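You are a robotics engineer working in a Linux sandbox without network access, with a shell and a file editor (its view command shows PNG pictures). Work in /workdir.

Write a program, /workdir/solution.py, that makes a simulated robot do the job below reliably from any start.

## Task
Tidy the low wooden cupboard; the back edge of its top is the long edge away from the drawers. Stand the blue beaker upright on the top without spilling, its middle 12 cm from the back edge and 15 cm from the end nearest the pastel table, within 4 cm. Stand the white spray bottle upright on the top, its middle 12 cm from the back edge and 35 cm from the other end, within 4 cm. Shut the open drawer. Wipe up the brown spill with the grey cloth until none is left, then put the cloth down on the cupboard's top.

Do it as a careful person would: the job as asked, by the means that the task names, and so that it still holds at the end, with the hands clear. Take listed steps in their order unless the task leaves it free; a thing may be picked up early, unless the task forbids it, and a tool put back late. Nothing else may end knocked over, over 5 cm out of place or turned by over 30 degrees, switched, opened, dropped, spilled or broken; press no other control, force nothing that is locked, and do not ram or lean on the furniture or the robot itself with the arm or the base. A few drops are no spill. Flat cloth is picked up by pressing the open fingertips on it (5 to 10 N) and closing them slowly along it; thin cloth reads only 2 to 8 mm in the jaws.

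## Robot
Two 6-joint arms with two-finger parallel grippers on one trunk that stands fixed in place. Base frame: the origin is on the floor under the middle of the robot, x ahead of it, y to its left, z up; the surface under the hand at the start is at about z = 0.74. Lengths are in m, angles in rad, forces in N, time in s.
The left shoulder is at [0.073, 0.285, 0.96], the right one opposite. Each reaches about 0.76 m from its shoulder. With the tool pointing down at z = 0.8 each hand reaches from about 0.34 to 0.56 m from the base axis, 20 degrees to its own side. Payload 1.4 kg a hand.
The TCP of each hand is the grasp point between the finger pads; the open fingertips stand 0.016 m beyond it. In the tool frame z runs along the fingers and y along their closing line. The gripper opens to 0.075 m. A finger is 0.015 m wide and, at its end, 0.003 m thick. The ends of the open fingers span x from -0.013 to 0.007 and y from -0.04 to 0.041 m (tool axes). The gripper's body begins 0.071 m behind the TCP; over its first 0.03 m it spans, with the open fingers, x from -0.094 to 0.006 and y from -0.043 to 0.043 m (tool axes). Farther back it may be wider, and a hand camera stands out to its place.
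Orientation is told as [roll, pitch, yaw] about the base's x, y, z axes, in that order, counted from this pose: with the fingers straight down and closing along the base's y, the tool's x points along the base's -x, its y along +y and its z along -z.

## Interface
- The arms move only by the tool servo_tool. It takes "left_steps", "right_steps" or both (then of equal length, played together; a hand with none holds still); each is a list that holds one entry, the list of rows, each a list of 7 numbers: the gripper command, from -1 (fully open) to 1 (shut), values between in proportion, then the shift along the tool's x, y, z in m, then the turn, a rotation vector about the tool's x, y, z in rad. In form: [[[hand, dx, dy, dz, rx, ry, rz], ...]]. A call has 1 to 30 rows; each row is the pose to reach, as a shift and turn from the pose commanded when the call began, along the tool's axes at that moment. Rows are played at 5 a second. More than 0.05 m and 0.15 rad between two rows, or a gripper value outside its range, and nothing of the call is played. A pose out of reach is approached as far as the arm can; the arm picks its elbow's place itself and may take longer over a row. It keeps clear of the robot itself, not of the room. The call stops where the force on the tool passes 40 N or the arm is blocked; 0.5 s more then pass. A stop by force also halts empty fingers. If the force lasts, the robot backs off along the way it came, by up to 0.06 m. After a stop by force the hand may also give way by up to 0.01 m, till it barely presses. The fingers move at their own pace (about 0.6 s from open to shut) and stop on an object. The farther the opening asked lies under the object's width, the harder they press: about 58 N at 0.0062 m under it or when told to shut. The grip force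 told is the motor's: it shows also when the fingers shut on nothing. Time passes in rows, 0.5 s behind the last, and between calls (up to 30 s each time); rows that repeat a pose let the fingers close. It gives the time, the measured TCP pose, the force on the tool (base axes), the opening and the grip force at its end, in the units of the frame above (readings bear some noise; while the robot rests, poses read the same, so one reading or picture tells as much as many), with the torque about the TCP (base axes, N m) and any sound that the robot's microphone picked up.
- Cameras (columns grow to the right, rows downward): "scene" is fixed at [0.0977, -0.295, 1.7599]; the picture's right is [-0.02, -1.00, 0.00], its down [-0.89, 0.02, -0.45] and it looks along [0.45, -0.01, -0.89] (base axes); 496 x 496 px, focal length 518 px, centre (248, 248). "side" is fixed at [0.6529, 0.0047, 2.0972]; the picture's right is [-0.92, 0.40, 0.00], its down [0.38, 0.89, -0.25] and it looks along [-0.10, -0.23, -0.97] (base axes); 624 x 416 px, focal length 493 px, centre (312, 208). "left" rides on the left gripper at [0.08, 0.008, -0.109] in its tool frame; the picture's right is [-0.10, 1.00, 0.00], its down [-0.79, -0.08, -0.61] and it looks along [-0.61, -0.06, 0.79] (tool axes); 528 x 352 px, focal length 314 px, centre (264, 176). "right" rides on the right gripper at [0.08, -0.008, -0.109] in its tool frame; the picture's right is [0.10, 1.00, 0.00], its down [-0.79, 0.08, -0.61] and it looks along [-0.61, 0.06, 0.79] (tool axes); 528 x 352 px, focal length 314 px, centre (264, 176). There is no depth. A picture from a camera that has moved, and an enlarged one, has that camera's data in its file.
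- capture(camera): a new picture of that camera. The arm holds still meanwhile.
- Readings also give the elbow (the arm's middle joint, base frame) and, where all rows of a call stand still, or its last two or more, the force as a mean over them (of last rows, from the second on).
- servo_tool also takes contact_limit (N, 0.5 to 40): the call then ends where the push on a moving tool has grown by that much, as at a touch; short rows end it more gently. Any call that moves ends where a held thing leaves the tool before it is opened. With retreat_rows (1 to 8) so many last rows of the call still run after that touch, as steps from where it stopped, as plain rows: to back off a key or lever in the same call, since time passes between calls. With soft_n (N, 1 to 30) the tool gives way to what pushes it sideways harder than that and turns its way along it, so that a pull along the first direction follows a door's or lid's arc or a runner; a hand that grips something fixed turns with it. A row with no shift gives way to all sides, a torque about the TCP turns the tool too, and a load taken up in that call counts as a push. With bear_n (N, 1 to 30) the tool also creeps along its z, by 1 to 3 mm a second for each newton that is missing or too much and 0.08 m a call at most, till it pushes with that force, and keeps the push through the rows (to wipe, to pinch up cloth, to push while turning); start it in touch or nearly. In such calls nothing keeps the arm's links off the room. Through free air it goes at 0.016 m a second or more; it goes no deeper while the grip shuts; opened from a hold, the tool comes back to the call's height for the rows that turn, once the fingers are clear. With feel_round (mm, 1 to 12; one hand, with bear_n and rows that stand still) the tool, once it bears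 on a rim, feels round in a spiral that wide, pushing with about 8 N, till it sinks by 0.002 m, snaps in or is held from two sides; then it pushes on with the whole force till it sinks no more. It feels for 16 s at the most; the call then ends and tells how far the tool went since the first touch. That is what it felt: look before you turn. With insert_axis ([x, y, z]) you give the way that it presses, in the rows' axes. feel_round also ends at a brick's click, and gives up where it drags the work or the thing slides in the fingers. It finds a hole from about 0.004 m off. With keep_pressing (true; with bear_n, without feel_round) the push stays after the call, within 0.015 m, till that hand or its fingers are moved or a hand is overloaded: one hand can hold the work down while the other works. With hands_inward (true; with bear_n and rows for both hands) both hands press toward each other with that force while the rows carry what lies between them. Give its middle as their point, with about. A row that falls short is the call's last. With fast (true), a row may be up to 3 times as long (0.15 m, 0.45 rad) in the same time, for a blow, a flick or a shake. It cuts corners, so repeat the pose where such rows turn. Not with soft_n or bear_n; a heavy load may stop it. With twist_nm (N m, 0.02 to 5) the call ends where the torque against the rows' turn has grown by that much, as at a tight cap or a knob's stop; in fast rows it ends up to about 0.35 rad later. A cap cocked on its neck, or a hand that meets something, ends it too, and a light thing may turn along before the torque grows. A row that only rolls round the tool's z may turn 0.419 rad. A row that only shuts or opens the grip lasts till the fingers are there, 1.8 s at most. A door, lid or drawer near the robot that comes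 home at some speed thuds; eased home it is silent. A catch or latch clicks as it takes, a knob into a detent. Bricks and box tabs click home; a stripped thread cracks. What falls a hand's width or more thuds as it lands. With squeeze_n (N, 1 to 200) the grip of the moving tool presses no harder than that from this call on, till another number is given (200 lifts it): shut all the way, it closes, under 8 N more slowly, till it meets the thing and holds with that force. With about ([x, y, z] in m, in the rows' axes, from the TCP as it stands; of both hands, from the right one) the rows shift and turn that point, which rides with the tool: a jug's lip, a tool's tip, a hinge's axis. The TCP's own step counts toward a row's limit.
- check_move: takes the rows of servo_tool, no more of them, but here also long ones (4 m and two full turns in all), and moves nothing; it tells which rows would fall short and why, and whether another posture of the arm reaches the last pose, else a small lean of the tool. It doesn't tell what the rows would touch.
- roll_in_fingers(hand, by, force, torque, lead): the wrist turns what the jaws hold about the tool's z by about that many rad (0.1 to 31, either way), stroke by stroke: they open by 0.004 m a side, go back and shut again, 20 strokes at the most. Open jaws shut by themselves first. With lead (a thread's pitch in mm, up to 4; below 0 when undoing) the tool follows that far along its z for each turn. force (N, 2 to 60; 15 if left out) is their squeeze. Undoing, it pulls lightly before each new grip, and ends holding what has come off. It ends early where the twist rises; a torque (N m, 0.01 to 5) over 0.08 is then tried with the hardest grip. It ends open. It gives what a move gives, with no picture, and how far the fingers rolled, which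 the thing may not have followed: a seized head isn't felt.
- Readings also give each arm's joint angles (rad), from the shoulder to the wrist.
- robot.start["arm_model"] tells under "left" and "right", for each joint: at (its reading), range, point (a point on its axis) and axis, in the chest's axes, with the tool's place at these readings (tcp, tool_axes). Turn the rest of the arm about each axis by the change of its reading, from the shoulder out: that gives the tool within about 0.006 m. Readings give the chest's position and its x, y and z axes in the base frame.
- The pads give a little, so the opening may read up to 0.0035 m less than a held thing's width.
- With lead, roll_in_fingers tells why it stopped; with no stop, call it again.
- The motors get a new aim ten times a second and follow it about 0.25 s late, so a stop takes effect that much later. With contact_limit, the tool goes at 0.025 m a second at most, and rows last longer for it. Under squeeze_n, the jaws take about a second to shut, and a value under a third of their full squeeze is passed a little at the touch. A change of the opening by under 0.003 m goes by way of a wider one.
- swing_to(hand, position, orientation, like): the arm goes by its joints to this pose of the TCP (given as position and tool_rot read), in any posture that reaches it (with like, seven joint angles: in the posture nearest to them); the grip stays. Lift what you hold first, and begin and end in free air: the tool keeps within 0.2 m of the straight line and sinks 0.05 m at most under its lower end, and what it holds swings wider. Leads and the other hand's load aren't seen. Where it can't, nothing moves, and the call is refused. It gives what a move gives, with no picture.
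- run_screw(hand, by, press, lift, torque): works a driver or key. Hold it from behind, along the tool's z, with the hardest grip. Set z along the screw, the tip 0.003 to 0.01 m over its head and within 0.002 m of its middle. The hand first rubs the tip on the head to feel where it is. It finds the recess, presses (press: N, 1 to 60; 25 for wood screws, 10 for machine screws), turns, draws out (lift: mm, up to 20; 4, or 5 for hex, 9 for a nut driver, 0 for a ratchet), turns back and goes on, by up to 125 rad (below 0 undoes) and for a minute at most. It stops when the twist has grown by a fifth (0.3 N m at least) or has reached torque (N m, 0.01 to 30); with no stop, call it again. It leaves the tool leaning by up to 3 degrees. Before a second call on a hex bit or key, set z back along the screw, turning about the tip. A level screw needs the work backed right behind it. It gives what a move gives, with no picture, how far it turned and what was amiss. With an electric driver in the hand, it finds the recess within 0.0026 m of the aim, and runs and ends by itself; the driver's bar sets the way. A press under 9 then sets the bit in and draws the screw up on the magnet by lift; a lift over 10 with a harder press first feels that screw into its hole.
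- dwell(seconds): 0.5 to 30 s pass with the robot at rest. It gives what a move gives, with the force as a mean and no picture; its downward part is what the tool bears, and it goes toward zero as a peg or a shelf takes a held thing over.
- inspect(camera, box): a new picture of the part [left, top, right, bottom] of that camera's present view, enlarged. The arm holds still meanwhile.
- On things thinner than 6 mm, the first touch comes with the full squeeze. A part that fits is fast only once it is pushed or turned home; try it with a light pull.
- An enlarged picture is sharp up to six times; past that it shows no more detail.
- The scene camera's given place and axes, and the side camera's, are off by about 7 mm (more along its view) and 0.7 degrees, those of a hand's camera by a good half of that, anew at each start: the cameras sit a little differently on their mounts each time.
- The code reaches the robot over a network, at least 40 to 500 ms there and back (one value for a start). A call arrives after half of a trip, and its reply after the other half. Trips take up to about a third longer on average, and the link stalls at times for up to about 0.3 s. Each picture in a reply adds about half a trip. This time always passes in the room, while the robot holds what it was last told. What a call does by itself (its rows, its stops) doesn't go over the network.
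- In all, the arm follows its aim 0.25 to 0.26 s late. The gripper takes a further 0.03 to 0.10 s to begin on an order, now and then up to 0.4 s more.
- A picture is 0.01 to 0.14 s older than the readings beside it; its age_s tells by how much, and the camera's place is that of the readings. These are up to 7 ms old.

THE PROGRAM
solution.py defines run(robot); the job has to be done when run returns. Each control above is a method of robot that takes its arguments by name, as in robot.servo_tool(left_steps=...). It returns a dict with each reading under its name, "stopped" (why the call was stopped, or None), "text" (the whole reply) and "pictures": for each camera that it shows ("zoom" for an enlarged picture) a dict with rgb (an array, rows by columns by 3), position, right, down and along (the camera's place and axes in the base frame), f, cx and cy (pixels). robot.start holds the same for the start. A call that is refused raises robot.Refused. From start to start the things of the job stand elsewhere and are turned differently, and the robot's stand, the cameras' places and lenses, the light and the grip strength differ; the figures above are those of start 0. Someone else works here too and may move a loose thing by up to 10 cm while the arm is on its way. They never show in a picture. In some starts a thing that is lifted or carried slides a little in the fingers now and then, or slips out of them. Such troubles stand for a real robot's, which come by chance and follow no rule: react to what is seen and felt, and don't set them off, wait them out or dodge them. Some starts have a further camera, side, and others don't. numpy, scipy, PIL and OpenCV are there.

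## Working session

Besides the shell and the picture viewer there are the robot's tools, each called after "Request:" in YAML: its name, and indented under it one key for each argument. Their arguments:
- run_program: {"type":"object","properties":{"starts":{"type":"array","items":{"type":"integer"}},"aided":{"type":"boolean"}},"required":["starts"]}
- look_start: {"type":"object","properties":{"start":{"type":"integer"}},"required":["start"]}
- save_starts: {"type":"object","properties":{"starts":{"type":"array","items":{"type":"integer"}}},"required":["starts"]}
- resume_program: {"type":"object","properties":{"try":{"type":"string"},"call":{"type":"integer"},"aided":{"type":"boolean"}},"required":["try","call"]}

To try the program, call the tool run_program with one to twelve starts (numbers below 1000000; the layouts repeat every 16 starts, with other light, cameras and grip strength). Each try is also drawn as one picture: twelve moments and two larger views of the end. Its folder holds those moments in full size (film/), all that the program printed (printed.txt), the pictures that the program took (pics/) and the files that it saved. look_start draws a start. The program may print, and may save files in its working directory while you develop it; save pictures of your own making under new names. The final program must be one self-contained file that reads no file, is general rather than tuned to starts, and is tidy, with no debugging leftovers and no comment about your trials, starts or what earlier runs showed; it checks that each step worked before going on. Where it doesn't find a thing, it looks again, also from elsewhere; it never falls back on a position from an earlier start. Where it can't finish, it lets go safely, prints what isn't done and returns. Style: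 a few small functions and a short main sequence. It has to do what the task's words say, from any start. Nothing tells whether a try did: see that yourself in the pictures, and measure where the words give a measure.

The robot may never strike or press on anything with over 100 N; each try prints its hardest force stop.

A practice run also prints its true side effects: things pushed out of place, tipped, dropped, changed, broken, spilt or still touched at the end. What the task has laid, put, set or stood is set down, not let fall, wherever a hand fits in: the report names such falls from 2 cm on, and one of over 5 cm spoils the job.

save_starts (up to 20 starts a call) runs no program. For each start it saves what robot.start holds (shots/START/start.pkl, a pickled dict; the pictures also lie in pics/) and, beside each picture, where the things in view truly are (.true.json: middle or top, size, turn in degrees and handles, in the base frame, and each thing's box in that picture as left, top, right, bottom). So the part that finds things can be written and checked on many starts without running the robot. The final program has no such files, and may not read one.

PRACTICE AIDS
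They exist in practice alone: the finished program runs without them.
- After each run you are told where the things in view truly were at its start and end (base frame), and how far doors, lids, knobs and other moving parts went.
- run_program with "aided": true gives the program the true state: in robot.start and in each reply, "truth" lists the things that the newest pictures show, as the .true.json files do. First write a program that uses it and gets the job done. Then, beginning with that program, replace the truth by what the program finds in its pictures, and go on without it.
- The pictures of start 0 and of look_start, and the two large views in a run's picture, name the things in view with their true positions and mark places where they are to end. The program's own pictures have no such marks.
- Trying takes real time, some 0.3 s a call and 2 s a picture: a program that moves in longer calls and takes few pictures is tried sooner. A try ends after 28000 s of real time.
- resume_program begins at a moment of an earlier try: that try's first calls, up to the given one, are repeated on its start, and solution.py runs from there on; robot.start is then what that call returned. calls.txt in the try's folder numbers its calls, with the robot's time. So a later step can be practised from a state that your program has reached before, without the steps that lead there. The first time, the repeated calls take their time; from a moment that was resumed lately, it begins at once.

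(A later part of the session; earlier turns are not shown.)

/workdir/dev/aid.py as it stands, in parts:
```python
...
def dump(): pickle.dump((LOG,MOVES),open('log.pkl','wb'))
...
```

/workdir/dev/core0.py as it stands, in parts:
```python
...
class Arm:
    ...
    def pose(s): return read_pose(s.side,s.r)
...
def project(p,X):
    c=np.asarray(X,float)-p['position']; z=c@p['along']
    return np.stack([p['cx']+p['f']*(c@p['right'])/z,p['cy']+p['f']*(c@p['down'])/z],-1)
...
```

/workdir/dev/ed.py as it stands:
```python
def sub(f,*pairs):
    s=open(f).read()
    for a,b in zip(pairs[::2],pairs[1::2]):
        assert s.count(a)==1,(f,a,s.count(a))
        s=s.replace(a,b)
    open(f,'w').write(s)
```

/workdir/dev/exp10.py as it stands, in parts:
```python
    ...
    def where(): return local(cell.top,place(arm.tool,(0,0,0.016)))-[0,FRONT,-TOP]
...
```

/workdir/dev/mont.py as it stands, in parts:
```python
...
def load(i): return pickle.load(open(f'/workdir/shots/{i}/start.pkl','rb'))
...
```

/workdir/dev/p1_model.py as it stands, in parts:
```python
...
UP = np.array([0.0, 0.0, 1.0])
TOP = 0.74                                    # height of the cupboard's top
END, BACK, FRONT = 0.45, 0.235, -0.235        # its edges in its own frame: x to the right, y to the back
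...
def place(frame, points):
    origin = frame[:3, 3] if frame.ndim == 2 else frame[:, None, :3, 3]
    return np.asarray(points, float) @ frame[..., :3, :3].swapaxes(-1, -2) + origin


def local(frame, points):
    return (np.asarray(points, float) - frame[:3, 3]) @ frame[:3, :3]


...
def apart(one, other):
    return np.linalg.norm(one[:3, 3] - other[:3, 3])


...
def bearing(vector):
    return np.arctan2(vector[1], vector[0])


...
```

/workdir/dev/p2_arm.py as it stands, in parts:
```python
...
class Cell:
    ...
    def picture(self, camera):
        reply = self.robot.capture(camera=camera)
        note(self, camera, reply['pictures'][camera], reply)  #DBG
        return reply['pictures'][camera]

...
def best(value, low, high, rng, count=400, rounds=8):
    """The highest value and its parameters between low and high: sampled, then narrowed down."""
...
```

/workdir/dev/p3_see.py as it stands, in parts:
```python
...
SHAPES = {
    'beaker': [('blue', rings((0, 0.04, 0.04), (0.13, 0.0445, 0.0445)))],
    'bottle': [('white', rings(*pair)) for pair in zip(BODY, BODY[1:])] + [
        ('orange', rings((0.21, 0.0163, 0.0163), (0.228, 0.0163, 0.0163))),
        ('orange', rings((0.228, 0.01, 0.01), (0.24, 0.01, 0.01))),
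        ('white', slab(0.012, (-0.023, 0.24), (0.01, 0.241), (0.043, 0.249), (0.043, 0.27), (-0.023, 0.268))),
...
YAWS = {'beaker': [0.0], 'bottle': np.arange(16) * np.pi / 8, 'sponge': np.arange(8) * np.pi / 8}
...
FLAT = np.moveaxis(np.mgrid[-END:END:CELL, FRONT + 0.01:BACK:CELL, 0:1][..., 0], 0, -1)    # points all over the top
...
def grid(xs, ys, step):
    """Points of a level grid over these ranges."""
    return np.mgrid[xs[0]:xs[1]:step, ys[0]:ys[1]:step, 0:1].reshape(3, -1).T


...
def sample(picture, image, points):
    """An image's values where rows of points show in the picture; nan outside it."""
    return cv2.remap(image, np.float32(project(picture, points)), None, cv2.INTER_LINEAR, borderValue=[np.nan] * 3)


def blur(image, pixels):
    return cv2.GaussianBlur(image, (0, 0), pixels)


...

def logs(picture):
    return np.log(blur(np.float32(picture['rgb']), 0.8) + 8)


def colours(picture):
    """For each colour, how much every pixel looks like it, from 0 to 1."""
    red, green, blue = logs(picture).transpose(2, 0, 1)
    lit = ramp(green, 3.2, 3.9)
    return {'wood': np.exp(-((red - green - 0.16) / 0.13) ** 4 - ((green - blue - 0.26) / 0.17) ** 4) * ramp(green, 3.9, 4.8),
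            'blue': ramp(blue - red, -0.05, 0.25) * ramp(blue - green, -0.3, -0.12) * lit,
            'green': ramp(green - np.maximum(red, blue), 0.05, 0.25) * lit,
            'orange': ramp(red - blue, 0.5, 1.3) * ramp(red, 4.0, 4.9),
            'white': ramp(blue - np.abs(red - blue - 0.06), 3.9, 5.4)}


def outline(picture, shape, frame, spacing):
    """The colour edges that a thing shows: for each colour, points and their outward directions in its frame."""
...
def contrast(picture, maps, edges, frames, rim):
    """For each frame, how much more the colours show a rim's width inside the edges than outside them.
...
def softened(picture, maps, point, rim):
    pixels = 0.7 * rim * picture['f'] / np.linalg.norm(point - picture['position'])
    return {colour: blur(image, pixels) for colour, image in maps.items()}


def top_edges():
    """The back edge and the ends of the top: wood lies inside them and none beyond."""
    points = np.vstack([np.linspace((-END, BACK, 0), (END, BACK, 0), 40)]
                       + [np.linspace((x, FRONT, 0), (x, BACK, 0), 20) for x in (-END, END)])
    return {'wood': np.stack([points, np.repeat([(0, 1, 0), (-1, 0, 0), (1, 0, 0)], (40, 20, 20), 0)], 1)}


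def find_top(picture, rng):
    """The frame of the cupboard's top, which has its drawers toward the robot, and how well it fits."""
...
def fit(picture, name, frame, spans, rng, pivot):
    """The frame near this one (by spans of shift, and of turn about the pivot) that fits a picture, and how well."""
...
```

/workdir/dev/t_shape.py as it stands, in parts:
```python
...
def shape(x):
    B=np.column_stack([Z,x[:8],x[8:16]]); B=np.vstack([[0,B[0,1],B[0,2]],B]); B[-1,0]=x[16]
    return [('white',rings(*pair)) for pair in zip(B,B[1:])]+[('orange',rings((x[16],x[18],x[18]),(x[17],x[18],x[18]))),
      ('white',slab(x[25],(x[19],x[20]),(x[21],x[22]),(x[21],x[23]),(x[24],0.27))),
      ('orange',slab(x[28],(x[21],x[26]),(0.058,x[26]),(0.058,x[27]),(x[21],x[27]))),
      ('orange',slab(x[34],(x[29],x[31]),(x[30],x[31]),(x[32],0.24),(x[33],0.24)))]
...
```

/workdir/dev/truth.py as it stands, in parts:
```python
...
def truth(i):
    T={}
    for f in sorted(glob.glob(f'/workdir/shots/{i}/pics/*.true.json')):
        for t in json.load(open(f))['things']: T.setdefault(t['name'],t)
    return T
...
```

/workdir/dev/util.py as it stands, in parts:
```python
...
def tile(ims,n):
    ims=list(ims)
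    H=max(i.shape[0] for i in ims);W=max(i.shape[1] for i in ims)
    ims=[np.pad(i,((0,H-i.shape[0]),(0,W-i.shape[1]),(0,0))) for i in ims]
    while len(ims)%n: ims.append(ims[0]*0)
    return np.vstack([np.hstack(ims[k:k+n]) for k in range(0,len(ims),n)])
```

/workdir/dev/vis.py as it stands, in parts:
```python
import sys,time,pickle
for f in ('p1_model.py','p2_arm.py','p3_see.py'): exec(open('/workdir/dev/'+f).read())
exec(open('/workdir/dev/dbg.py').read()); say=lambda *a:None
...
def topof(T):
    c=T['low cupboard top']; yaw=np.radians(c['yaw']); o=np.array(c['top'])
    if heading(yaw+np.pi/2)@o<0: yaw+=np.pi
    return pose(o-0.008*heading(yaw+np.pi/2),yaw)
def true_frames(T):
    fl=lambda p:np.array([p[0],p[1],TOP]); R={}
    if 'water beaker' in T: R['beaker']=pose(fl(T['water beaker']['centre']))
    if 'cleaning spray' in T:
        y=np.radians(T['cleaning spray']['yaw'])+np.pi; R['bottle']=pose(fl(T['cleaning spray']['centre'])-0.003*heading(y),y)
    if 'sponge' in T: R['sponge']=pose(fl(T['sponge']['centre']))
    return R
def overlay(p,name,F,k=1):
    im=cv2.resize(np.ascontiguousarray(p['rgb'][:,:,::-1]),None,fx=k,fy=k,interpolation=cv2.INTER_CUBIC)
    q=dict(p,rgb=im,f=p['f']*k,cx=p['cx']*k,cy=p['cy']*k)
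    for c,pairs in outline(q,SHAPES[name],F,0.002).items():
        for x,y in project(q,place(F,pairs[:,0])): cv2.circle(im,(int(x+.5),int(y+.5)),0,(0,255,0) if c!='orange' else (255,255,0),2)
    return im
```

Request:
save_starts:
  starts: [2000,2001,2002,2003,2004,2005,2006,2007,2008,2009,2010,2011,2012,2013,2014,2015,2016,2017,2018,2019]

```text
shots/2000: start.pkl, pics/000_scene.true.json, pics/000_right.true.json, pics/000_left.true.json, pics/000_side.true.json
shots/2001: start.pkl, pics/000_scene.true.json, pics/000_right.true.json, pics/000_left.true.json, pics/000_side.true.json
shots/2002: start.pkl, pics/000_scene.true.json, pics/000_right.true.json, pics/000_left.true.json, pics/000_side.true.json
shots/2003: start.pkl, pics/000_scene.true.json, pics/000_right.true.json, pics/000_left.true.json, pics/000_side.true.json
shots/2004: start.pkl, pics/000_scene.true.json, pics/000_right.true.json, pics/000_left.true.json, pics/000_side.true.json
shots/2005: start.pkl, pics/000_scene.true.json, pics/000_right.true.json, pics/000_left.true.json, pics/000_side.true.json
shots/2006: start.pkl, pics/000_scene.true.json, pics/000_right.true.json, pics/000_left.true.json, pics/000_side.true.json
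shots/2007: start.pkl, pics/000_scene.true.json, pics/000_right.true.json, pics/000_left.true.json, pics/000_side.true.json
shots/2008: start.pkl, pics/000_scene.true.json, pics/000_right.true.json, pics/000_left.true.json, pics/000_side.true.json
shots/2009: start.pkl, pics/000_scene.true.json, pics/000_right.true.json, pics/000_left.true.json, pics/000_side.true.json
shots/2010: start.pkl, pics/000_scene.true.json, pics/000_right.true.json, pics/000_left.true.json, pics/000_side.true.json
shots/2011: start.pkl, pics/000_scene.true.json, pics/000_right.true.json, pics/000_left.true.json, pics/000_side.true.json
shots/2012: start.pkl, pics/000_scene.true.json, pics/000_right.true.json, pics/000_left.true.json, pics/000_side.true.json
shots/2013: start.pkl, pics/000_scene.true.json, pics/000_right.true.json, pics/000_left.true.json, pics/000_side.true.json
shots/2014: start.pkl, pics/000_scene.true.json, pics/000_right.true.json, pics/000_left.true.json, pics/000_side.true.json
shots/2015: start.pkl, pics/000_scene.true.json, pics/000_right.true.json, pics/000_left.true.json, pics/000_side.true.json
shots/2016: start.pkl, pics/000_scene.true.json, pics/000_right.true.json, pics/000_left.true.json, pics/000_side.true.json
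shots/2017: start.pkl, pics/000_scene.true.json, pics/000_right.true.json, pics/000_left.true.json, pics/000_side.true.json
shots/2018: start.pkl, pics/000_scene.true.json, pics/000_right.true.json, pics/000_left.true.json, pics/000_side.true.json
shots/2019: start.pkl, pics/000_scene.true.json, pics/000_right.true.json, pics/000_left.true.json, pics/000_side.true.json
```

Request:
save_starts:
  starts: [2020,2021,2022,2023,2024,2025,2026,2027,2028,2029,2030,2031,2032,2033,2034,2035,2036,2037,2038,2039]

```text
shots/2020: start.pkl, pics/000_scene.true.json, pics/000_right.true.json, pics/000_left.true.json, pics/000_side.true.json
shots/2021: start.pkl, pics/000_scene.true.json, pics/000_right.true.json, pics/000_left.true.json, pics/000_side.true.json
shots/2022: start.pkl, pics/000_scene.true.json, pics/000_right.true.json, pics/000_left.true.json, pics/000_side.true.json
shots/2023: start.pkl, pics/000_scene.true.json, pics/000_right.true.json, pics/000_left.true.json, pics/000_side.true.json
shots/2024: start.pkl, pics/000_scene.true.json, pics/000_right.true.json, pics/000_left.true.json, pics/000_side.true.json
shots/2025: start.pkl, pics/000_scene.true.json, pics/000_right.true.json, pics/000_left.true.json, pics/000_side.true.json
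shots/2026: start.pkl, pics/000_scene.true.json, pics/000_right.true.json, pics/000_left.true.json, pics/000_side.true.json
shots/2027: start.pkl, pics/000_scene.true.json, pics/000_right.true.json, pics/000_left.true.json, pics/000_side.true.json
shots/2028: start.pkl, pics/000_scene.true.json, pics/000_right.true.json, pics/000_left.true.json, pics/000_side.true.json
shots/2029: start.pkl, pics/000_scene.true.json, pics/000_right.true.json, pics/000_left.true.json, pics/000_side.true.json
shots/2030: start.pkl, pics/000_scene.true.json, pics/000_right.true.json, pics/000_left.true.json, pics/000_side.true.json
shots/2031: start.pkl, pics/000_scene.true.json, pics/000_right.true.json, pics/000_left.true.json, pics/000_side.true.json
shots/2032: start.pkl, pics/000_scene.true.json, pics/000_right.true.json, pics/000_left.true.json, pics/000_side.true.json
shots/2033: start.pkl, pics/000_scene.true.json, pics/000_right.true.json, pics/000_left.true.json, pics/000_side.true.json
shots/2034: start.pkl, pics/000_scene.true.json, pics/000_right.true.json, pics/000_left.true.json, pics/000_side.true.json
shots/2035: start.pkl, pics/000_scene.true.json, pics/000_right.true.json, pics/000_left.true.json, pics/000_side.true.json
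shots/2036: start.pkl, pics/000_scene.true.json, pics/000_right.true.json, pics/000_left.true.json, pics/000_side.true.json
shots/2037: start.pkl, pics/000_scene.true.json, pics/000_right.true.json, pics/000_left.true.json, pics/000_side.true.json
shots/2038: start.pkl, pics/000_scene.true.json, pics/000_right.true.json, pics/000_left.true.json, pics/000_side.true.json
shots/2039: start.pkl, pics/000_scene.true.json, pics/000_right.true.json, pics/000_left.true.json, pics/000_side.true.json
```

```bash
cd /workdir; ls -la runs/04*/log.pkl | awk '{print $5,$9}' | wc -l; ls -d runs/04* | wc -l
```

```text
53
56
```

```bash
cd /workdir/dev; export OMP_NUM_THREADS=1; cat > mk_set.py <<'EOF'
"""scene pictures with found top and true frames -> set.pkl"""
import os,glob
exec(open('vis.py').read())
old={s[0]:s for s in pickle.load(open('/tmp/set.pkl','rb'))} if os.path.exists('/tmp/set.pkl') else {}
def one(job):
    kind,i=job; rng=np.random.default_rng(0)
    if kind=='shot':
        if str(i) in old: return [old[str(i)]]
        p=load(i)['pictures']['scene']; T=truth(i); top,m=find_top(p,rng)
        return [(str(i),p,top,m,topof(T),true_frames(T))]
    name=i.split('/')[-2]
    if name+'a' in old: return [old[k] for k in (name+'a',name+'z') if k in old]
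    L=[l[2] for l in pickle.load(open(i,'rb'))[0] if l[1]=='scene']; T=truth(int(name.split('start')[1])%16)
    top,m=find_top(L[0],rng); F=true_frames(T); out=[(name+'a',L[0],top,m,topof(T),F)]
    if open(i[:-7]+'printed.txt').read().count('Done:')==4:
        G=dict(F,beaker=topof(T)@pose((END-.15,BACK-.12,0)),bottle=topof(T)@pose((.35-END,BACK-.12,0)))
        out.append((name+'z',L[-1],top,m,topof(T),G))
    return out
seen={}
for f in sorted(glob.glob('/workdir/runs/04[1-9]_start*/log.pkl')): seen[f.split('start')[1]]=f
jobs=[('shot',int(d)) for d in sorted(os.listdir('/workdir/shots'),key=int)]+[('log',f) for f in seen.values()]
from multiprocessing import Pool
with Pool(2) as P: S=sum(P.map(one,jobs,1),[])
pickle.dump(S,open('/tmp/set.pkl','wb'))
print(len(S),'top match min',sorted((round(s[3],2),s[0]) for s in S)[:8])
print('top err',sorted(((round(apart(s[2],s[4]),3),round(np.degrees(bearing((s[4][:3,:3].T@s[2][:3,0]))),1),s[0]) for s in S))[-8:])
EOF
time timeout 570 python mk_set.py
```

```text
160 top match min [(np.float64(0.11), '2009'), (np.float64(0.29), '2037'), (np.float64(0.3), '20'), (np.float64(0.31), '2017'), (np.float64(0.34), '10'), (np.float64(0.34), '1063'), (np.float64(0.34), '2'), (np.float64(0.34), '22')]
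top err [(np.float64(0.028), np.float64(-0.3), '13'), (np.float64(0.03), np.float64(0.0), '2021'), (np.float64(0.031), np.float64(0.1), '045_start166a'), (np.float64(0.031), np.float64(0.1), '045_start166z'), (np.float64(0.038), np.float64(0.8), '34'), (np.float64(0.056), np.float64(-0.3), '999'), (np.float64(0.106), np.float64(0.3), '1063'), (np.float64(0.439), np.float64(-34.8), '2009')]
real	0m31.283s
user	0m53.880s
sys	0m5.646s
```

```bash
cd /workdir/dev; export OMP_NUM_THREADS=1; cat > t_set_top.py <<'EOF'
exec(open('vis.py').read())
S={s[0]:s for s in pickle.load(open('/tmp/set.pkl','rb'))}; ims=[]; ms=[]
for k in sys.argv[1:]:
    _,p,top,m,T,F=S[k]; im=np.ascontiguousarray(p['rgb'][:,:,::-1])
    for t,c in ((top,(0,0,255)),(T,(0,255,0))):
        cv2.polylines(im,[np.int32(project(p,place(t,[(-END,FRONT,0),(END,FRONT,0),(END,BACK,0),(-END,BACK,0)])))],True,c,1)
    cv2.putText(im,k,(2,490),0,0.5,(0,255,255),1); ims.append(im); ms.append(np.uint8(255*colours(p)['wood'])[...,None].repeat(3,2))
cv2.imwrite('v.png',tile(ims+ms,len(ims)))
EOF
python t_set_top.py 2009 1063 999 2037
```

```text
(no output)
```

View /workdir/dev/v.png

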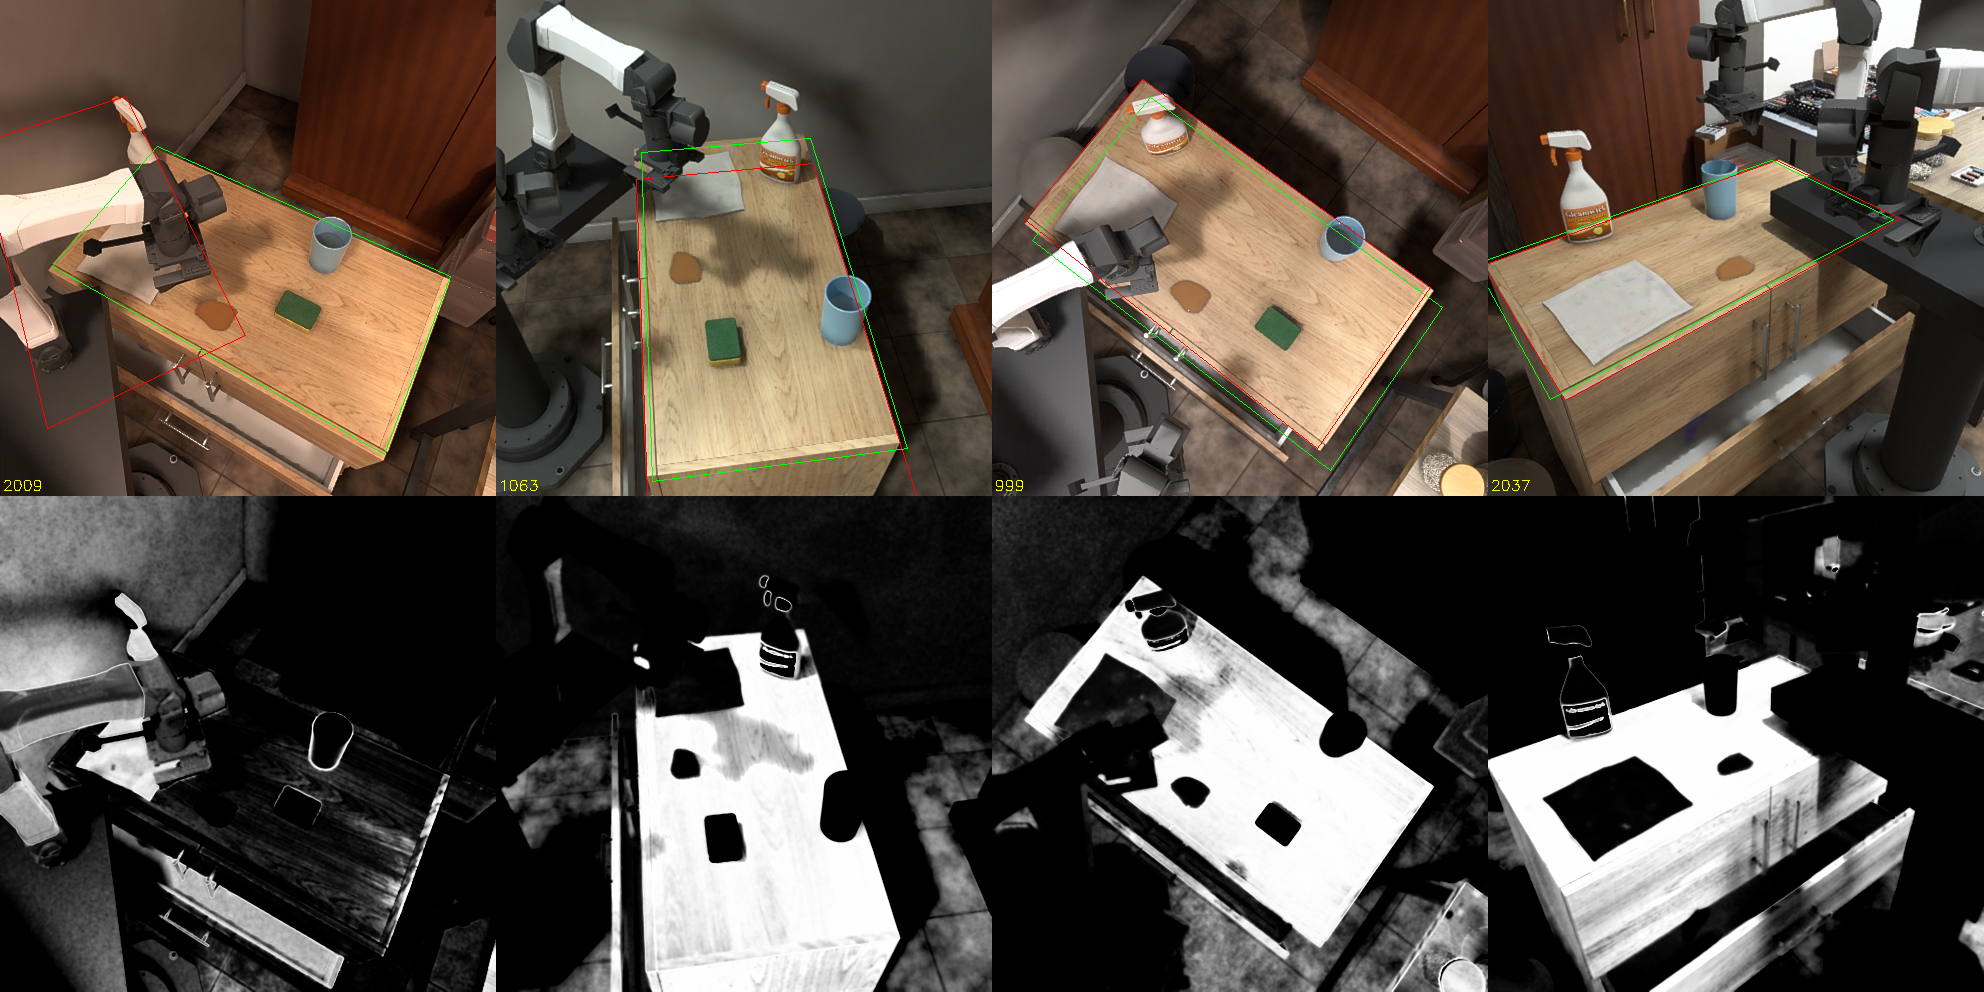

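```bash
cd /workdir/dev; export OMP_NUM_THREADS=1; cat > t_col.py <<'EOF'
import os
exec(open('vis.py').read())
rows=[]
for i in sorted(map(int,os.listdir('/workdir/shots'))):
    s=load(i); T=topof(truth(i)); r=[]
    for cam in ('scene','side','left','right'):
        p=s['pictures'].get(cam)
        if p is None: r.append([np.nan]*4); continue
        v=sample(p,logs(p),place(T,FLAT[::6,::6])); ok=np.isfinite(v[...,0]).mean()
        v=v[np.isfinite(v[...,0])]
        r.append([np.median(v[:,0]-v[:,1]),np.median(v[:,1]-v[:,2]),np.median(v[:,1]),ok] if ok>0.1 else [np.nan]*4)
    rows.append((i,np.array(r)))
np.set_printoptions(precision=2)
A=np.array([r for _,r in rows])
for c in range(4): print(c,np.nanpercentile(A[:,c,:3],[0,3,10,50,90,97,100],axis=0).T)
for i,r in sorted(rows,key=lambda t:-abs(t[1][0,0]-.16)/.13-abs(t[1][0,1]-.26)/.17)[:14]: print(i,r[:,:3].ravel())
EOF
python t_col.py 2>/dev/null
```

```text
0 [[0.07 0.1  0.11 0.15 0.19 0.21 0.32]
 [0.15 0.17 0.2  0.23 0.27 0.29 0.37]
 [4.84 4.86 4.92 5.02 5.13 5.2  5.27]]
1 [[0.06 0.1  0.11 0.15 0.19 0.21 0.23]
 [0.12 0.16 0.19 0.23 0.27 0.29 0.32]
 [4.85 4.97 5.02 5.12 5.22 5.27 5.36]]
2 [[-0.1  -0.02  0.    0.07  0.17  0.2   0.23]
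 [-0.04 -0.02 -0.    0.08  0.25  0.29  0.29]
 [ 4.32  4.49  4.62  4.84  5.03  5.11  5.2 ]]
3 [[0.03 0.04 0.08 0.12 0.17 0.19 0.2 ]
 [0.02 0.05 0.11 0.18 0.24 0.27 0.28]
 [4.08 4.55 4.58 4.78 4.97 5.03 5.05]]
2009 [0.32 0.37 4.92 0.11 0.26 5.07 0.17 0.29 4.72  nan  nan  nan]
2025 [0.08 0.15 5.05 0.13 0.19 5.02 0.14 0.21 4.75 0.11 0.17 4.82]
185 [0.07 0.17 5.09 0.16 0.21 4.85 0.19 0.23 4.91 0.12 0.18 4.78]
2023 [0.09 0.16 5.27 0.13 0.2  5.17 0.07 0.16 4.64 0.1  0.18 4.98]
35 [0.1  0.17 5.01 0.11 0.21 5.12 0.04 0.08 4.6  0.07 0.11 4.7 ]
2022 [0.1  0.2  5.12 0.11 0.21 5.15  nan  nan  nan 0.1  0.14 4.95]
2014 [ 0.12  0.17  4.93  0.15  0.16  5.08  0.01 -0.02  4.98  0.08  0.05  4.6 ]
2026 [0.11 0.18 5.09 0.16 0.21 5.   0.09 0.08 4.84 0.16 0.21 4.81]
1 [0.12 0.19 5.06 0.12 0.21 5.09 0.13 0.23 4.83 0.12 0.2  4.82]
1047 [0.1  0.21 5.21 0.18 0.27 5.13 0.1  0.22 4.83 0.13 0.24 4.99]
2029 [0.11 0.2  4.95 0.22 0.25 5.07  nan  nan  nan 0.05 0.05 4.88]
1017 [0.13 0.19 5.03 0.1  0.19 5.19 0.1  0.18 4.59 0.1  0.17 4.75]
2020 [ 0.12  0.2   4.95  0.1   0.17  5.13 -0.03  0.    4.99  0.03  0.02  4.08]
2002 [ 0.1   0.22  5.01  0.13  0.21  5.05 -0.01  0.02  4.39  0.08  0.13  4.57]
```

```bash
cd /workdir/dev; export OMP_NUM_THREADS=1; cat > t_col2.py <<'EOF'
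import os
exec(open('vis.py').read())
def est(p):
    L=blur(logs(p),1.5).reshape(-1,3); out=[]
    for lo in (70,80):
        B=L[(L[:,1]>np.percentile(L[:,1],lo))]; c=-np.diff(B,axis=1)
        out+=[np.median(c,0),np.percentile(c,65,axis=0)]
        B=B[B.max(1)<5.5]; c=-np.diff(B,axis=1); out+=[np.median(c,0),np.percentile(c,65,axis=0)]
    return np.array(out)
for cam in ('scene','side'):
  E=[];I=[]
  for i in sorted(map(int,os.listdir('/workdir/shots'))):
    s=load(i); T=topof(truth(i)); p=s['pictures'].get(cam)
    if p is None: continue
    v=sample(p,logs(p),place(T,FLAT[::6,::6])); v=v[np.isfinite(v[...,0])]; c=-np.diff(v,axis=1); m=np.median(c,0)
    for _ in range(3): m=np.median(c[np.abs(c-m).sum(1)<0.12],0)
    E.append(est(p)-m); I.append((i,m))
  E=np.array(E); print(cam,len(E),'wood',np.median([m for _,m in I],0))
  for k in range(E.shape[1]): print(k,np.percentile(E[:,k].sum(1),[0,3,10,50,90,100]),I[E[:,k].sum(1).argmin()][0])
EOF
python t_col2.py 2>/dev/null
```

```text
scene 96 wood [0.164 0.246]
0 [-0.324 -0.304 -0.207 -0.046 -0.03  -0.022] 26
1 [-0.18  -0.114 -0.033 -0.015 -0.007  0.002] 26
2 [-0.319 -0.302 -0.174 -0.04  -0.023 -0.013] 26
3 [-0.162 -0.082 -0.031 -0.012 -0.004  0.01 ] 26
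4 [-0.379 -0.362 -0.331 -0.06  -0.036 -0.024] 21
5 [-0.198 -0.064 -0.047 -0.024 -0.016 -0.005] 5
6 [-0.375 -0.354 -0.301 -0.044 -0.027 -0.015] 2005
7 [-0.072 -0.048 -0.039 -0.02  -0.012 -0.002] 5
side 96 wood [0.163 0.243]
0 [-0.321 -0.303 -0.289 -0.142 -0.031  0.095] 2037
1 [-0.296 -0.228 -0.207 -0.018  0.011  0.12 ] 2037
2 [-0.308 -0.294 -0.282 -0.078 -0.019  0.103] 1063
3 [-0.286 -0.227 -0.194 -0.012  0.019  0.136] 2037
4 [-0.356 -0.309 -0.272 -0.217 -0.039  0.061] 2000
5 [-0.3   -0.224 -0.195 -0.025 -0.012  0.124] 2037
6 [-0.32  -0.284 -0.244 -0.12  -0.03   0.099] 2037
7 [-0.241 -0.215 -0.178 -0.017 -0.006  0.14 ] 2037
```

```bash
cd /workdir/dev; export OMP_NUM_THREADS=1; for k in 1 2 3 4 5; do cp p${k}_*.py old6_p$k.py; done; cat ed.py; python - <<'EOF'
from ed import sub
sub('p3_see.py','''def logs(picture):
    return np.log(blur(np.float32(picture['rgb']), 0.8) + 8)
''','''def logs(picture):
    return np.log(blur(np.float32(picture['rgb']), 0.8) + 8)


def balanced(picture, top=None):
    """A picture rid of its colour cast, judged by the wood: that of the top if it is known, else what is bright."""
    image = logs(picture)
    wood = image[image[..., 1] > np.percentile(image[..., 1], 75)] if top is None else sample(picture, image, place(top, FLAT))
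    wood = wood[(wood.max(-1) < 5.53) & (wood[..., 1] > 4.4)]
    if len(wood) < 1000:
        return picture
    reddish, yellowish = np.percentile(-np.diff(wood), 65, axis=0) - (0.165, 0.25)
    return {**picture, 'rgb': picture['rgb'] * np.exp([-reddish, 0, yellowish])}
''')
sub('p3_see.py','''    """The back edge and the ends of the top: wood lies inside them and none beyond."""
    points = np.vstack([np.linspace((-END, BACK, 0), (END, BACK, 0), 40)]
                       + [np.linspace((x, FRONT, 0), (x, BACK, 0), 20) for x in (-END, END)])
    return {'wood': np.stack([points, np.repeat([(0, 1, 0), (-1, 0, 0), (1, 0, 0)], (40, 20, 20), 0)], 1)}
''','''    """The top's back edge and ends, and the upright edges under its back corners: no wood lies beyond them."""
    lines = [((-END, BACK, 0), (END, BACK, 0), (0, 1, 0), 40)]
    for side in (-1, 1):
        corner = (side * END, BACK, 0)
        lines += [(corner, (side * END, FRONT, 0), (side, 0, 0), 20), (corner, corner - 0.25 * UP, (0.7 * side, 0.7, 0), 10)]
    return {'wood': np.vstack([np.linspace((start, out), (end, out), count) for start, end, out, count in lines])}
''')
EOF
cat > t_top2.py <<'EOF'
exec(open('vis.py').read())
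S=pickle.load(open('/tmp/set.pkl','rb'))
def one(s):
    k,p,top0,m0,T,F=s; R=[find_top(balanced(p),np.random.default_rng(n)) for n in range(3)]
    return R
from multiprocessing import Pool
with Pool(2) as P: A=P.map(one,S,4)
D=[]
for s,R in zip(S,A):
    k,p,top0,m0,T,F=s; d=np.array([local(T,t[:3,3])[:2] for t,_ in R]); d0=local(T,top0[:3,3])[:2]; D.append((d0,d[0]))
    if np.ptp(d,axis=0).max()>0.003 or np.abs(d[0]-d0).max()>0.003 or R[0][1]<0.28 or np.abs(d[0]).max()>0.025: print(k,round(m0,2),d0,'->',round(R[0][1],2),*d)
D=np.array(D); print('median abs',np.median(np.abs(D),0),'mean',np.median(D,0))
pickle.dump([(s[0],s[1],*R[0],*s[4:]) for s,R in zip(S,A)],open('/tmp/set2.pkl','wb'))
EOF
time python t_top2.py
```

```text
def sub(f,*pairs):
    s=open(f).read()
    for a,b in zip(pairs[::2],pairs[1::2]):
        assert s.count(a)==1,(f,a,s.count(a))
        s=s.replace(a,b)
    open(f,'w').write(s)
1 0.5 [ 0.007 -0.011] -> 0.47 [ 0.004 -0.012] [ 0.004 -0.012] [ 0.004 -0.012]
3 0.6 [-0.002  0.027] -> 0.51 [-0.002  0.027] [-0.002  0.027] [-0.002  0.027]
10 0.34 [-0.008 -0.01 ] -> 0.27 [-0.009 -0.01 ] [-0.009 -0.01 ] [-0.008 -0.01 ]
13 0.42 [ 0.002 -0.028] -> 0.35 [ 0.002 -0.028] [ 0.002 -0.028] [ 0.002 -0.028]
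34 0.5 [ 0.037 -0.008] -> 0.5 [ 0.026 -0.009] [ 0.026 -0.009] [ 0.026 -0.009]
999 0.52 [-0.05   0.025] -> 0.46 [-0.05   0.025] [-0.05   0.025] [-0.05   0.025]
1047 0.56 [-0.012 -0.018] -> 0.44 [ 0.009 -0.018] [ 0.009 -0.018] [ 0.009 -0.018]
1063 0.34 [ 0.105 -0.012] -> 0.39 [-0.018 -0.012] [-0.018 -0.013] [-0.018 -0.013]
2009 0.11 [-0.43  -0.087] -> 0.35 [ 0.003 -0.006] [ 0.003 -0.006] [ 0.003 -0.006]
2017 0.31 [-0.023  0.007] -> 0.26 [-0.021  0.007] [-0.021  0.007] [-0.021  0.007]
2023 0.44 [0.007 0.006] -> 0.46 [0.    0.006] [0.    0.006] [0.    0.006]
2035 0.38 [-0.004  0.026] -> 0.33 [0.014 0.027] [0.014 0.027] [0.014 0.027]
2037 0.29 [ 0.016 -0.012] -> 0.25 [ 0.019 -0.014] [ 0.019 -0.014] [ 0.019 -0.013]
041_start138a 0.47 [0.021 0.015] -> 0.4 [0.027 0.016] [0.027 0.016] [0.027 0.016]
041_start138z 0.47 [0.021 0.015] -> 0.41 [0.028 0.016] [0.028 0.016] [0.028 0.016]
041_start158z 0.39 [-0.01  -0.015] -> 0.34 [-0.005 -0.017] [-0.005 -0.017] [-0.005 -0.017]
045_start166a 0.42 [-0.002 -0.03 ] -> 0.35 [-0.002 -0.031] [-0.002 -0.031] [-0.002 -0.031]
045_start166z 0.42 [-0.002 -0.03 ] -> 0.36 [-0.002 -0.03 ] [-0.002 -0.03 ] [-0.002 -0.031]
044_start169a 0.53 [-0.01  -0.008] -> 0.46 [-0.02  -0.007] [-0.02  -0.007] [-0.02  -0.007]
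044_start169z 0.53 [-0.01  -0.008] -> 0.49 [-0.019 -0.007] [-0.02  -0.007] [-0.019 -0.007]
045_start170a 0.54 [-0.003 -0.025] -> 0.45 [-0.003 -0.026] [-0.003 -0.026] [-0.003 -0.025]
045_start170z 0.54 [-0.003 -0.025] -> 0.48 [-0.003 -0.026] [-0.003 -0.026] [-0.003 -0.026]
median abs [[0.007 0.008]
 [0.007 0.008]] mean [[-0.002  0.   ]
 [-0.002 -0.   ]]
real	2m12.326s
user	4m1.998s
sys	0m14.998s
```

```bash
cd /workdir/dev; export OMP_NUM_THREADS=1; cat > t_top3.py <<'EOF'
exec(open('vis.py').read())
S=[s for s in pickle.load(open('/tmp/set2.pkl','rb')) if s[0].isdigit()]
def find_top2(picture, rng):
    face, maps = grid((-0.4, 0.4), (-0.2, 0.2), 0.08), colours(picture)
    found, span = np.array([0.4, 0.0, 0.0, 0.0]), np.array([0.6, 1.0, 1.2, 0.0])
    def frames(p):
        return pose(p[:, :3] * (1, 1, 0) + TOP * UP + p[:, 3:] * picture['along'], np.arctan2(p[:, 1], p[:, 0]) - np.pi / 2 + p[:, 2])
    def value(p):
        covered = np.nan_to_num(sample(picture, soft['wood'], place(frames(p), face))).mean(1)
        return contrast(picture, soft, top_edges(), frames(p), rim) + 20 * rim * covered - 20 * p[:, 3] ** 2
    for rim, count in ((0.03, 1500), (0.012, 500), (0.004, 200)):
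        soft = softened(picture, maps, TOP * UP, rim)
        match, found = best(value, found - span, found + span, rng, count)
        span = np.array([4, 4, 6, 2]) * rim
    return frames(found[None]*(1,1,1,0))[0], match, found[3]
def rel(p,top,T,F):
    out=[]; rng=np.random.default_rng(0)
    for n in ('beaker','bottle'):
        if n not in F: out+=[np.nan]*4; continue
        G=top@np.linalg.inv(T)@F[n]; H,m=fit(p,n,G,(0.025,0.025,0,0,0,0.3),rng,G[:3,3])
        out+=[*(local(top,H[:3,3])-local(T,F[n][:3,3]))[:2],*(H[:2,3]-F[n][:2,3])] if m>0.2 else [np.nan]*4
    return out
def one(s):
    k,p,top,m,T,F=s; p=balanced(p); t2,m2,d=find_top2(p,np.random.default_rng(0))
    return rel(p,top,T,F),rel({**p,'position':p['position']-d*p['along']},t2,T,F),d,m2-m
from multiprocessing import Pool
with Pool(2) as P: A=P.map(one,S,4)
E=np.array([a[:2] for a in A]); 
for k in (0,1): print('mean',np.nanmean(E[:,k],0),'\nstd',np.nanstd(E[:,k],0),'\nmax',np.nanmax(np.abs(E[:,k]),0))
print('d',np.percentile([a[2] for a in A],[0,5,25,50,75,95,100]))
for s,a in zip(S,A):
    if np.nanmax(np.abs(np.array(a[:2])[:,[0,1,4,5]]),initial=0)>0.012: print(s[0],np.array(a[0]),np.array(a[1]),round(a[2],3),round(a[3],2))
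EOF
time python t_top3.py
```

```text
mean [-0.     0.003  0.002 -0.     0.001  0.001  0.    -0.   ] 
std [0.004 0.002 0.01  0.011 0.005 0.002 0.011 0.011] 
max [0.013 0.008 0.024 0.047 0.017 0.007 0.031 0.047]
mean [-0.001  0.003  0.002 -0.     0.001  0.001  0.001  0.   ] 
std [0.003 0.002 0.01  0.011 0.003 0.003 0.01  0.01 ] 
max [0.014 0.007 0.023 0.047 0.016 0.013 0.027 0.042]
d [-0.025 -0.016 -0.009 -0.     0.005  0.013  0.017]
1047 [-0.008  0.005 -0.009 -0.007 -0.017  0.003 -0.02  -0.007] [-0.003  0.007 -0.015 -0.006  0.007  0.005 -0.011 -0.017] -0.025 0.04
1081 [-0.002  0.004 -0.012 -0.004 -0.002  0.002 -0.015 -0.008] [-0.007  0.004 -0.008 -0.004 -0.016  0.003 -0.018 -0.001] 0.015 0.0
2021 [ 0.013 -0.003  0.005 -0.022  0.007  0.002  0.011 -0.026] [-0.002 -0.003  0.01  -0.016  0.    -0.003  0.007 -0.017] -0.023 0.06
2035 [-0.008  0.     0.013 -0.023 -0.017  0.001  0.022 -0.02 ] [-0.001  0.     0.013 -0.017 -0.    -0.002  0.012 -0.017] -0.023 0.09
2037 [-0.003  0.008 -0.016  0.006 -0.007 -0.007 -0.012  0.02 ] [-0.014  0.007 -0.012  0.012 -0.012 -0.013 -0.013  0.032] -0.015 0.0
real	2m7.708s
user	3m59.114s
sys	0m4.861s
```

```bash
cd /workdir/dev; export OMP_NUM_THREADS=1; cat > t_bot.py <<'EOF'
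"""true against best false match of a thing, in search and after fit"""
exec(open('vis.py').read())
S=pickle.load(open('/tmp/set2.pkl','rb')); name=sys.argv[1]
if len(sys.argv)>2: exec(open(sys.argv[2]).read())
def scan(picture,name,top):
    soft, V, Fr = softened(picture, colours(picture), top[:3, 3], 0.007), [], []
    shifts = grid((-0.11, 0.11), (-0.12, 0.12), 0.008) @ top[:3, :3].T
    for middle in place(top, grid((-0.33, 0.34), (-0.12, 0.13), 0.22)):
        for yaw in YAWS[name]:
            frames = pose(middle + shifts, np.full(len(shifts), bearing(top[:3, 0]) + yaw))
            edges = outline(picture, SHAPES[name], pose(middle, bearing(top[:3, 0]) + yaw), 0.008)
            V.append(contrast(picture, soft, edges, frames, 0.007)); Fr.append(frames)
    return np.concatenate(V),np.concatenate(Fr)
def one(s):
    k,p,top,m,T,F=s; p=balanced(p,top); rng=np.random.default_rng(0)
    if name not in F: return None
    G=top@np.linalg.inv(T)@F[name]; V,Fr=scan(p,name,top); d=np.linalg.norm(Fr[:,:3,3]-G[:3,3],axis=1); out=[]; fr=[]
    for mask in (d<0.028,d>0.06):
        j=np.where(mask,V,-9).argmax(); H,mm=fit(p,name,Fr[j],(0.015,0.015,0,0,0,0.3),rng,Fr[j][:3,3]); out+=[V[j],mm]; fr.append(H)
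    yaw=0 if k[-1]=='z' else np.degrees(bearing(G[:3,:3].T@fr[0][:3,0]))
    return k,np.array(out),fr,yaw
from multiprocessing import Pool
with Pool(2) as P: A=[a for a in P.map(one,S,4) if a]
pickle.dump(A,open('/tmp/cand.pkl','wb'))
E=np.array([a[1] for a in A]); print('search true, fit true, search false, fit false'); print(np.percentile(E,[0,2,5,25,50,75,95,98,100],axis=0).T)
for a in sorted(A,key=lambda a:a[1][0]-a[1][2])[:10]: print(a[0],a[1],round(a[3]))
if name=='bottle': print('yaw',[(a[0],round(a[3])) for a in A if abs(a[3])>12])
EOF
time python t_bot.py bottle
```

```text
search true, fit true, search false, fit false
[[0.293 0.317 0.346 0.423 0.455 0.499 0.549 0.563 0.594]
 [0.163 0.206 0.219 0.265 0.292 0.317 0.349 0.376 0.402]
 [0.161 0.178 0.183 0.208 0.236 0.266 0.316 0.344 0.4  ]
 [0.039 0.059 0.067 0.089 0.104 0.128 0.191 0.212 0.289]]
045_start185a [0.293 0.163 0.247 0.097] 0
185 [0.294 0.175 0.24  0.227] 0
1047 [0.328 0.235 0.272 0.171] -2
1048 [0.408 0.236 0.344 0.136] -1
1129 [0.364 0.217 0.298 0.133] -1
041_start153a [0.319 0.243 0.236 0.092] 0
1065 [0.35  0.205 0.265 0.11 ] 0
043_start173z [0.316 0.227 0.225 0.111] 0
1049 [0.378 0.261 0.285 0.11 ] -1
042_start50a [0.347 0.209 0.248 0.118] 2
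yaw []
real	3m47.974s
user	7m17.543s
sys	0m3.009s
```

```bash
cd /workdir/dev; export OMP_NUM_THREADS=1; cat > t_bot2.py <<'EOF'
exec(open('vis.py').read())
if len(sys.argv)>2: exec(open(sys.argv[2]).read())
S={s[0]:s for s in pickle.load(open('/tmp/set2.pkl','rb'))}; A=pickle.load(open('/tmp/cand.pkl','rb')); ims=[]; name=sys.argv[1]
for a in sorted(A,key=lambda a:-a[1][3])[:6]+sorted(A,key=lambda a:a[1][1])[:6]:
    k,p,top,m,T,F=S[a[0]]; p=balanced(p,top); p['rgb']=np.uint8(np.clip(p['rgb'],0,255))
    im=overlay(p,name,a[2][1]); cv2.putText(im,f'{k} {a[1]}',(2,490),0,0.5,(0,255,255),1); ims.append(im)
cv2.imwrite('v.png',tile(ims,4))
EOF
python t_bot2.py bottle
```

```text
(no output)
```

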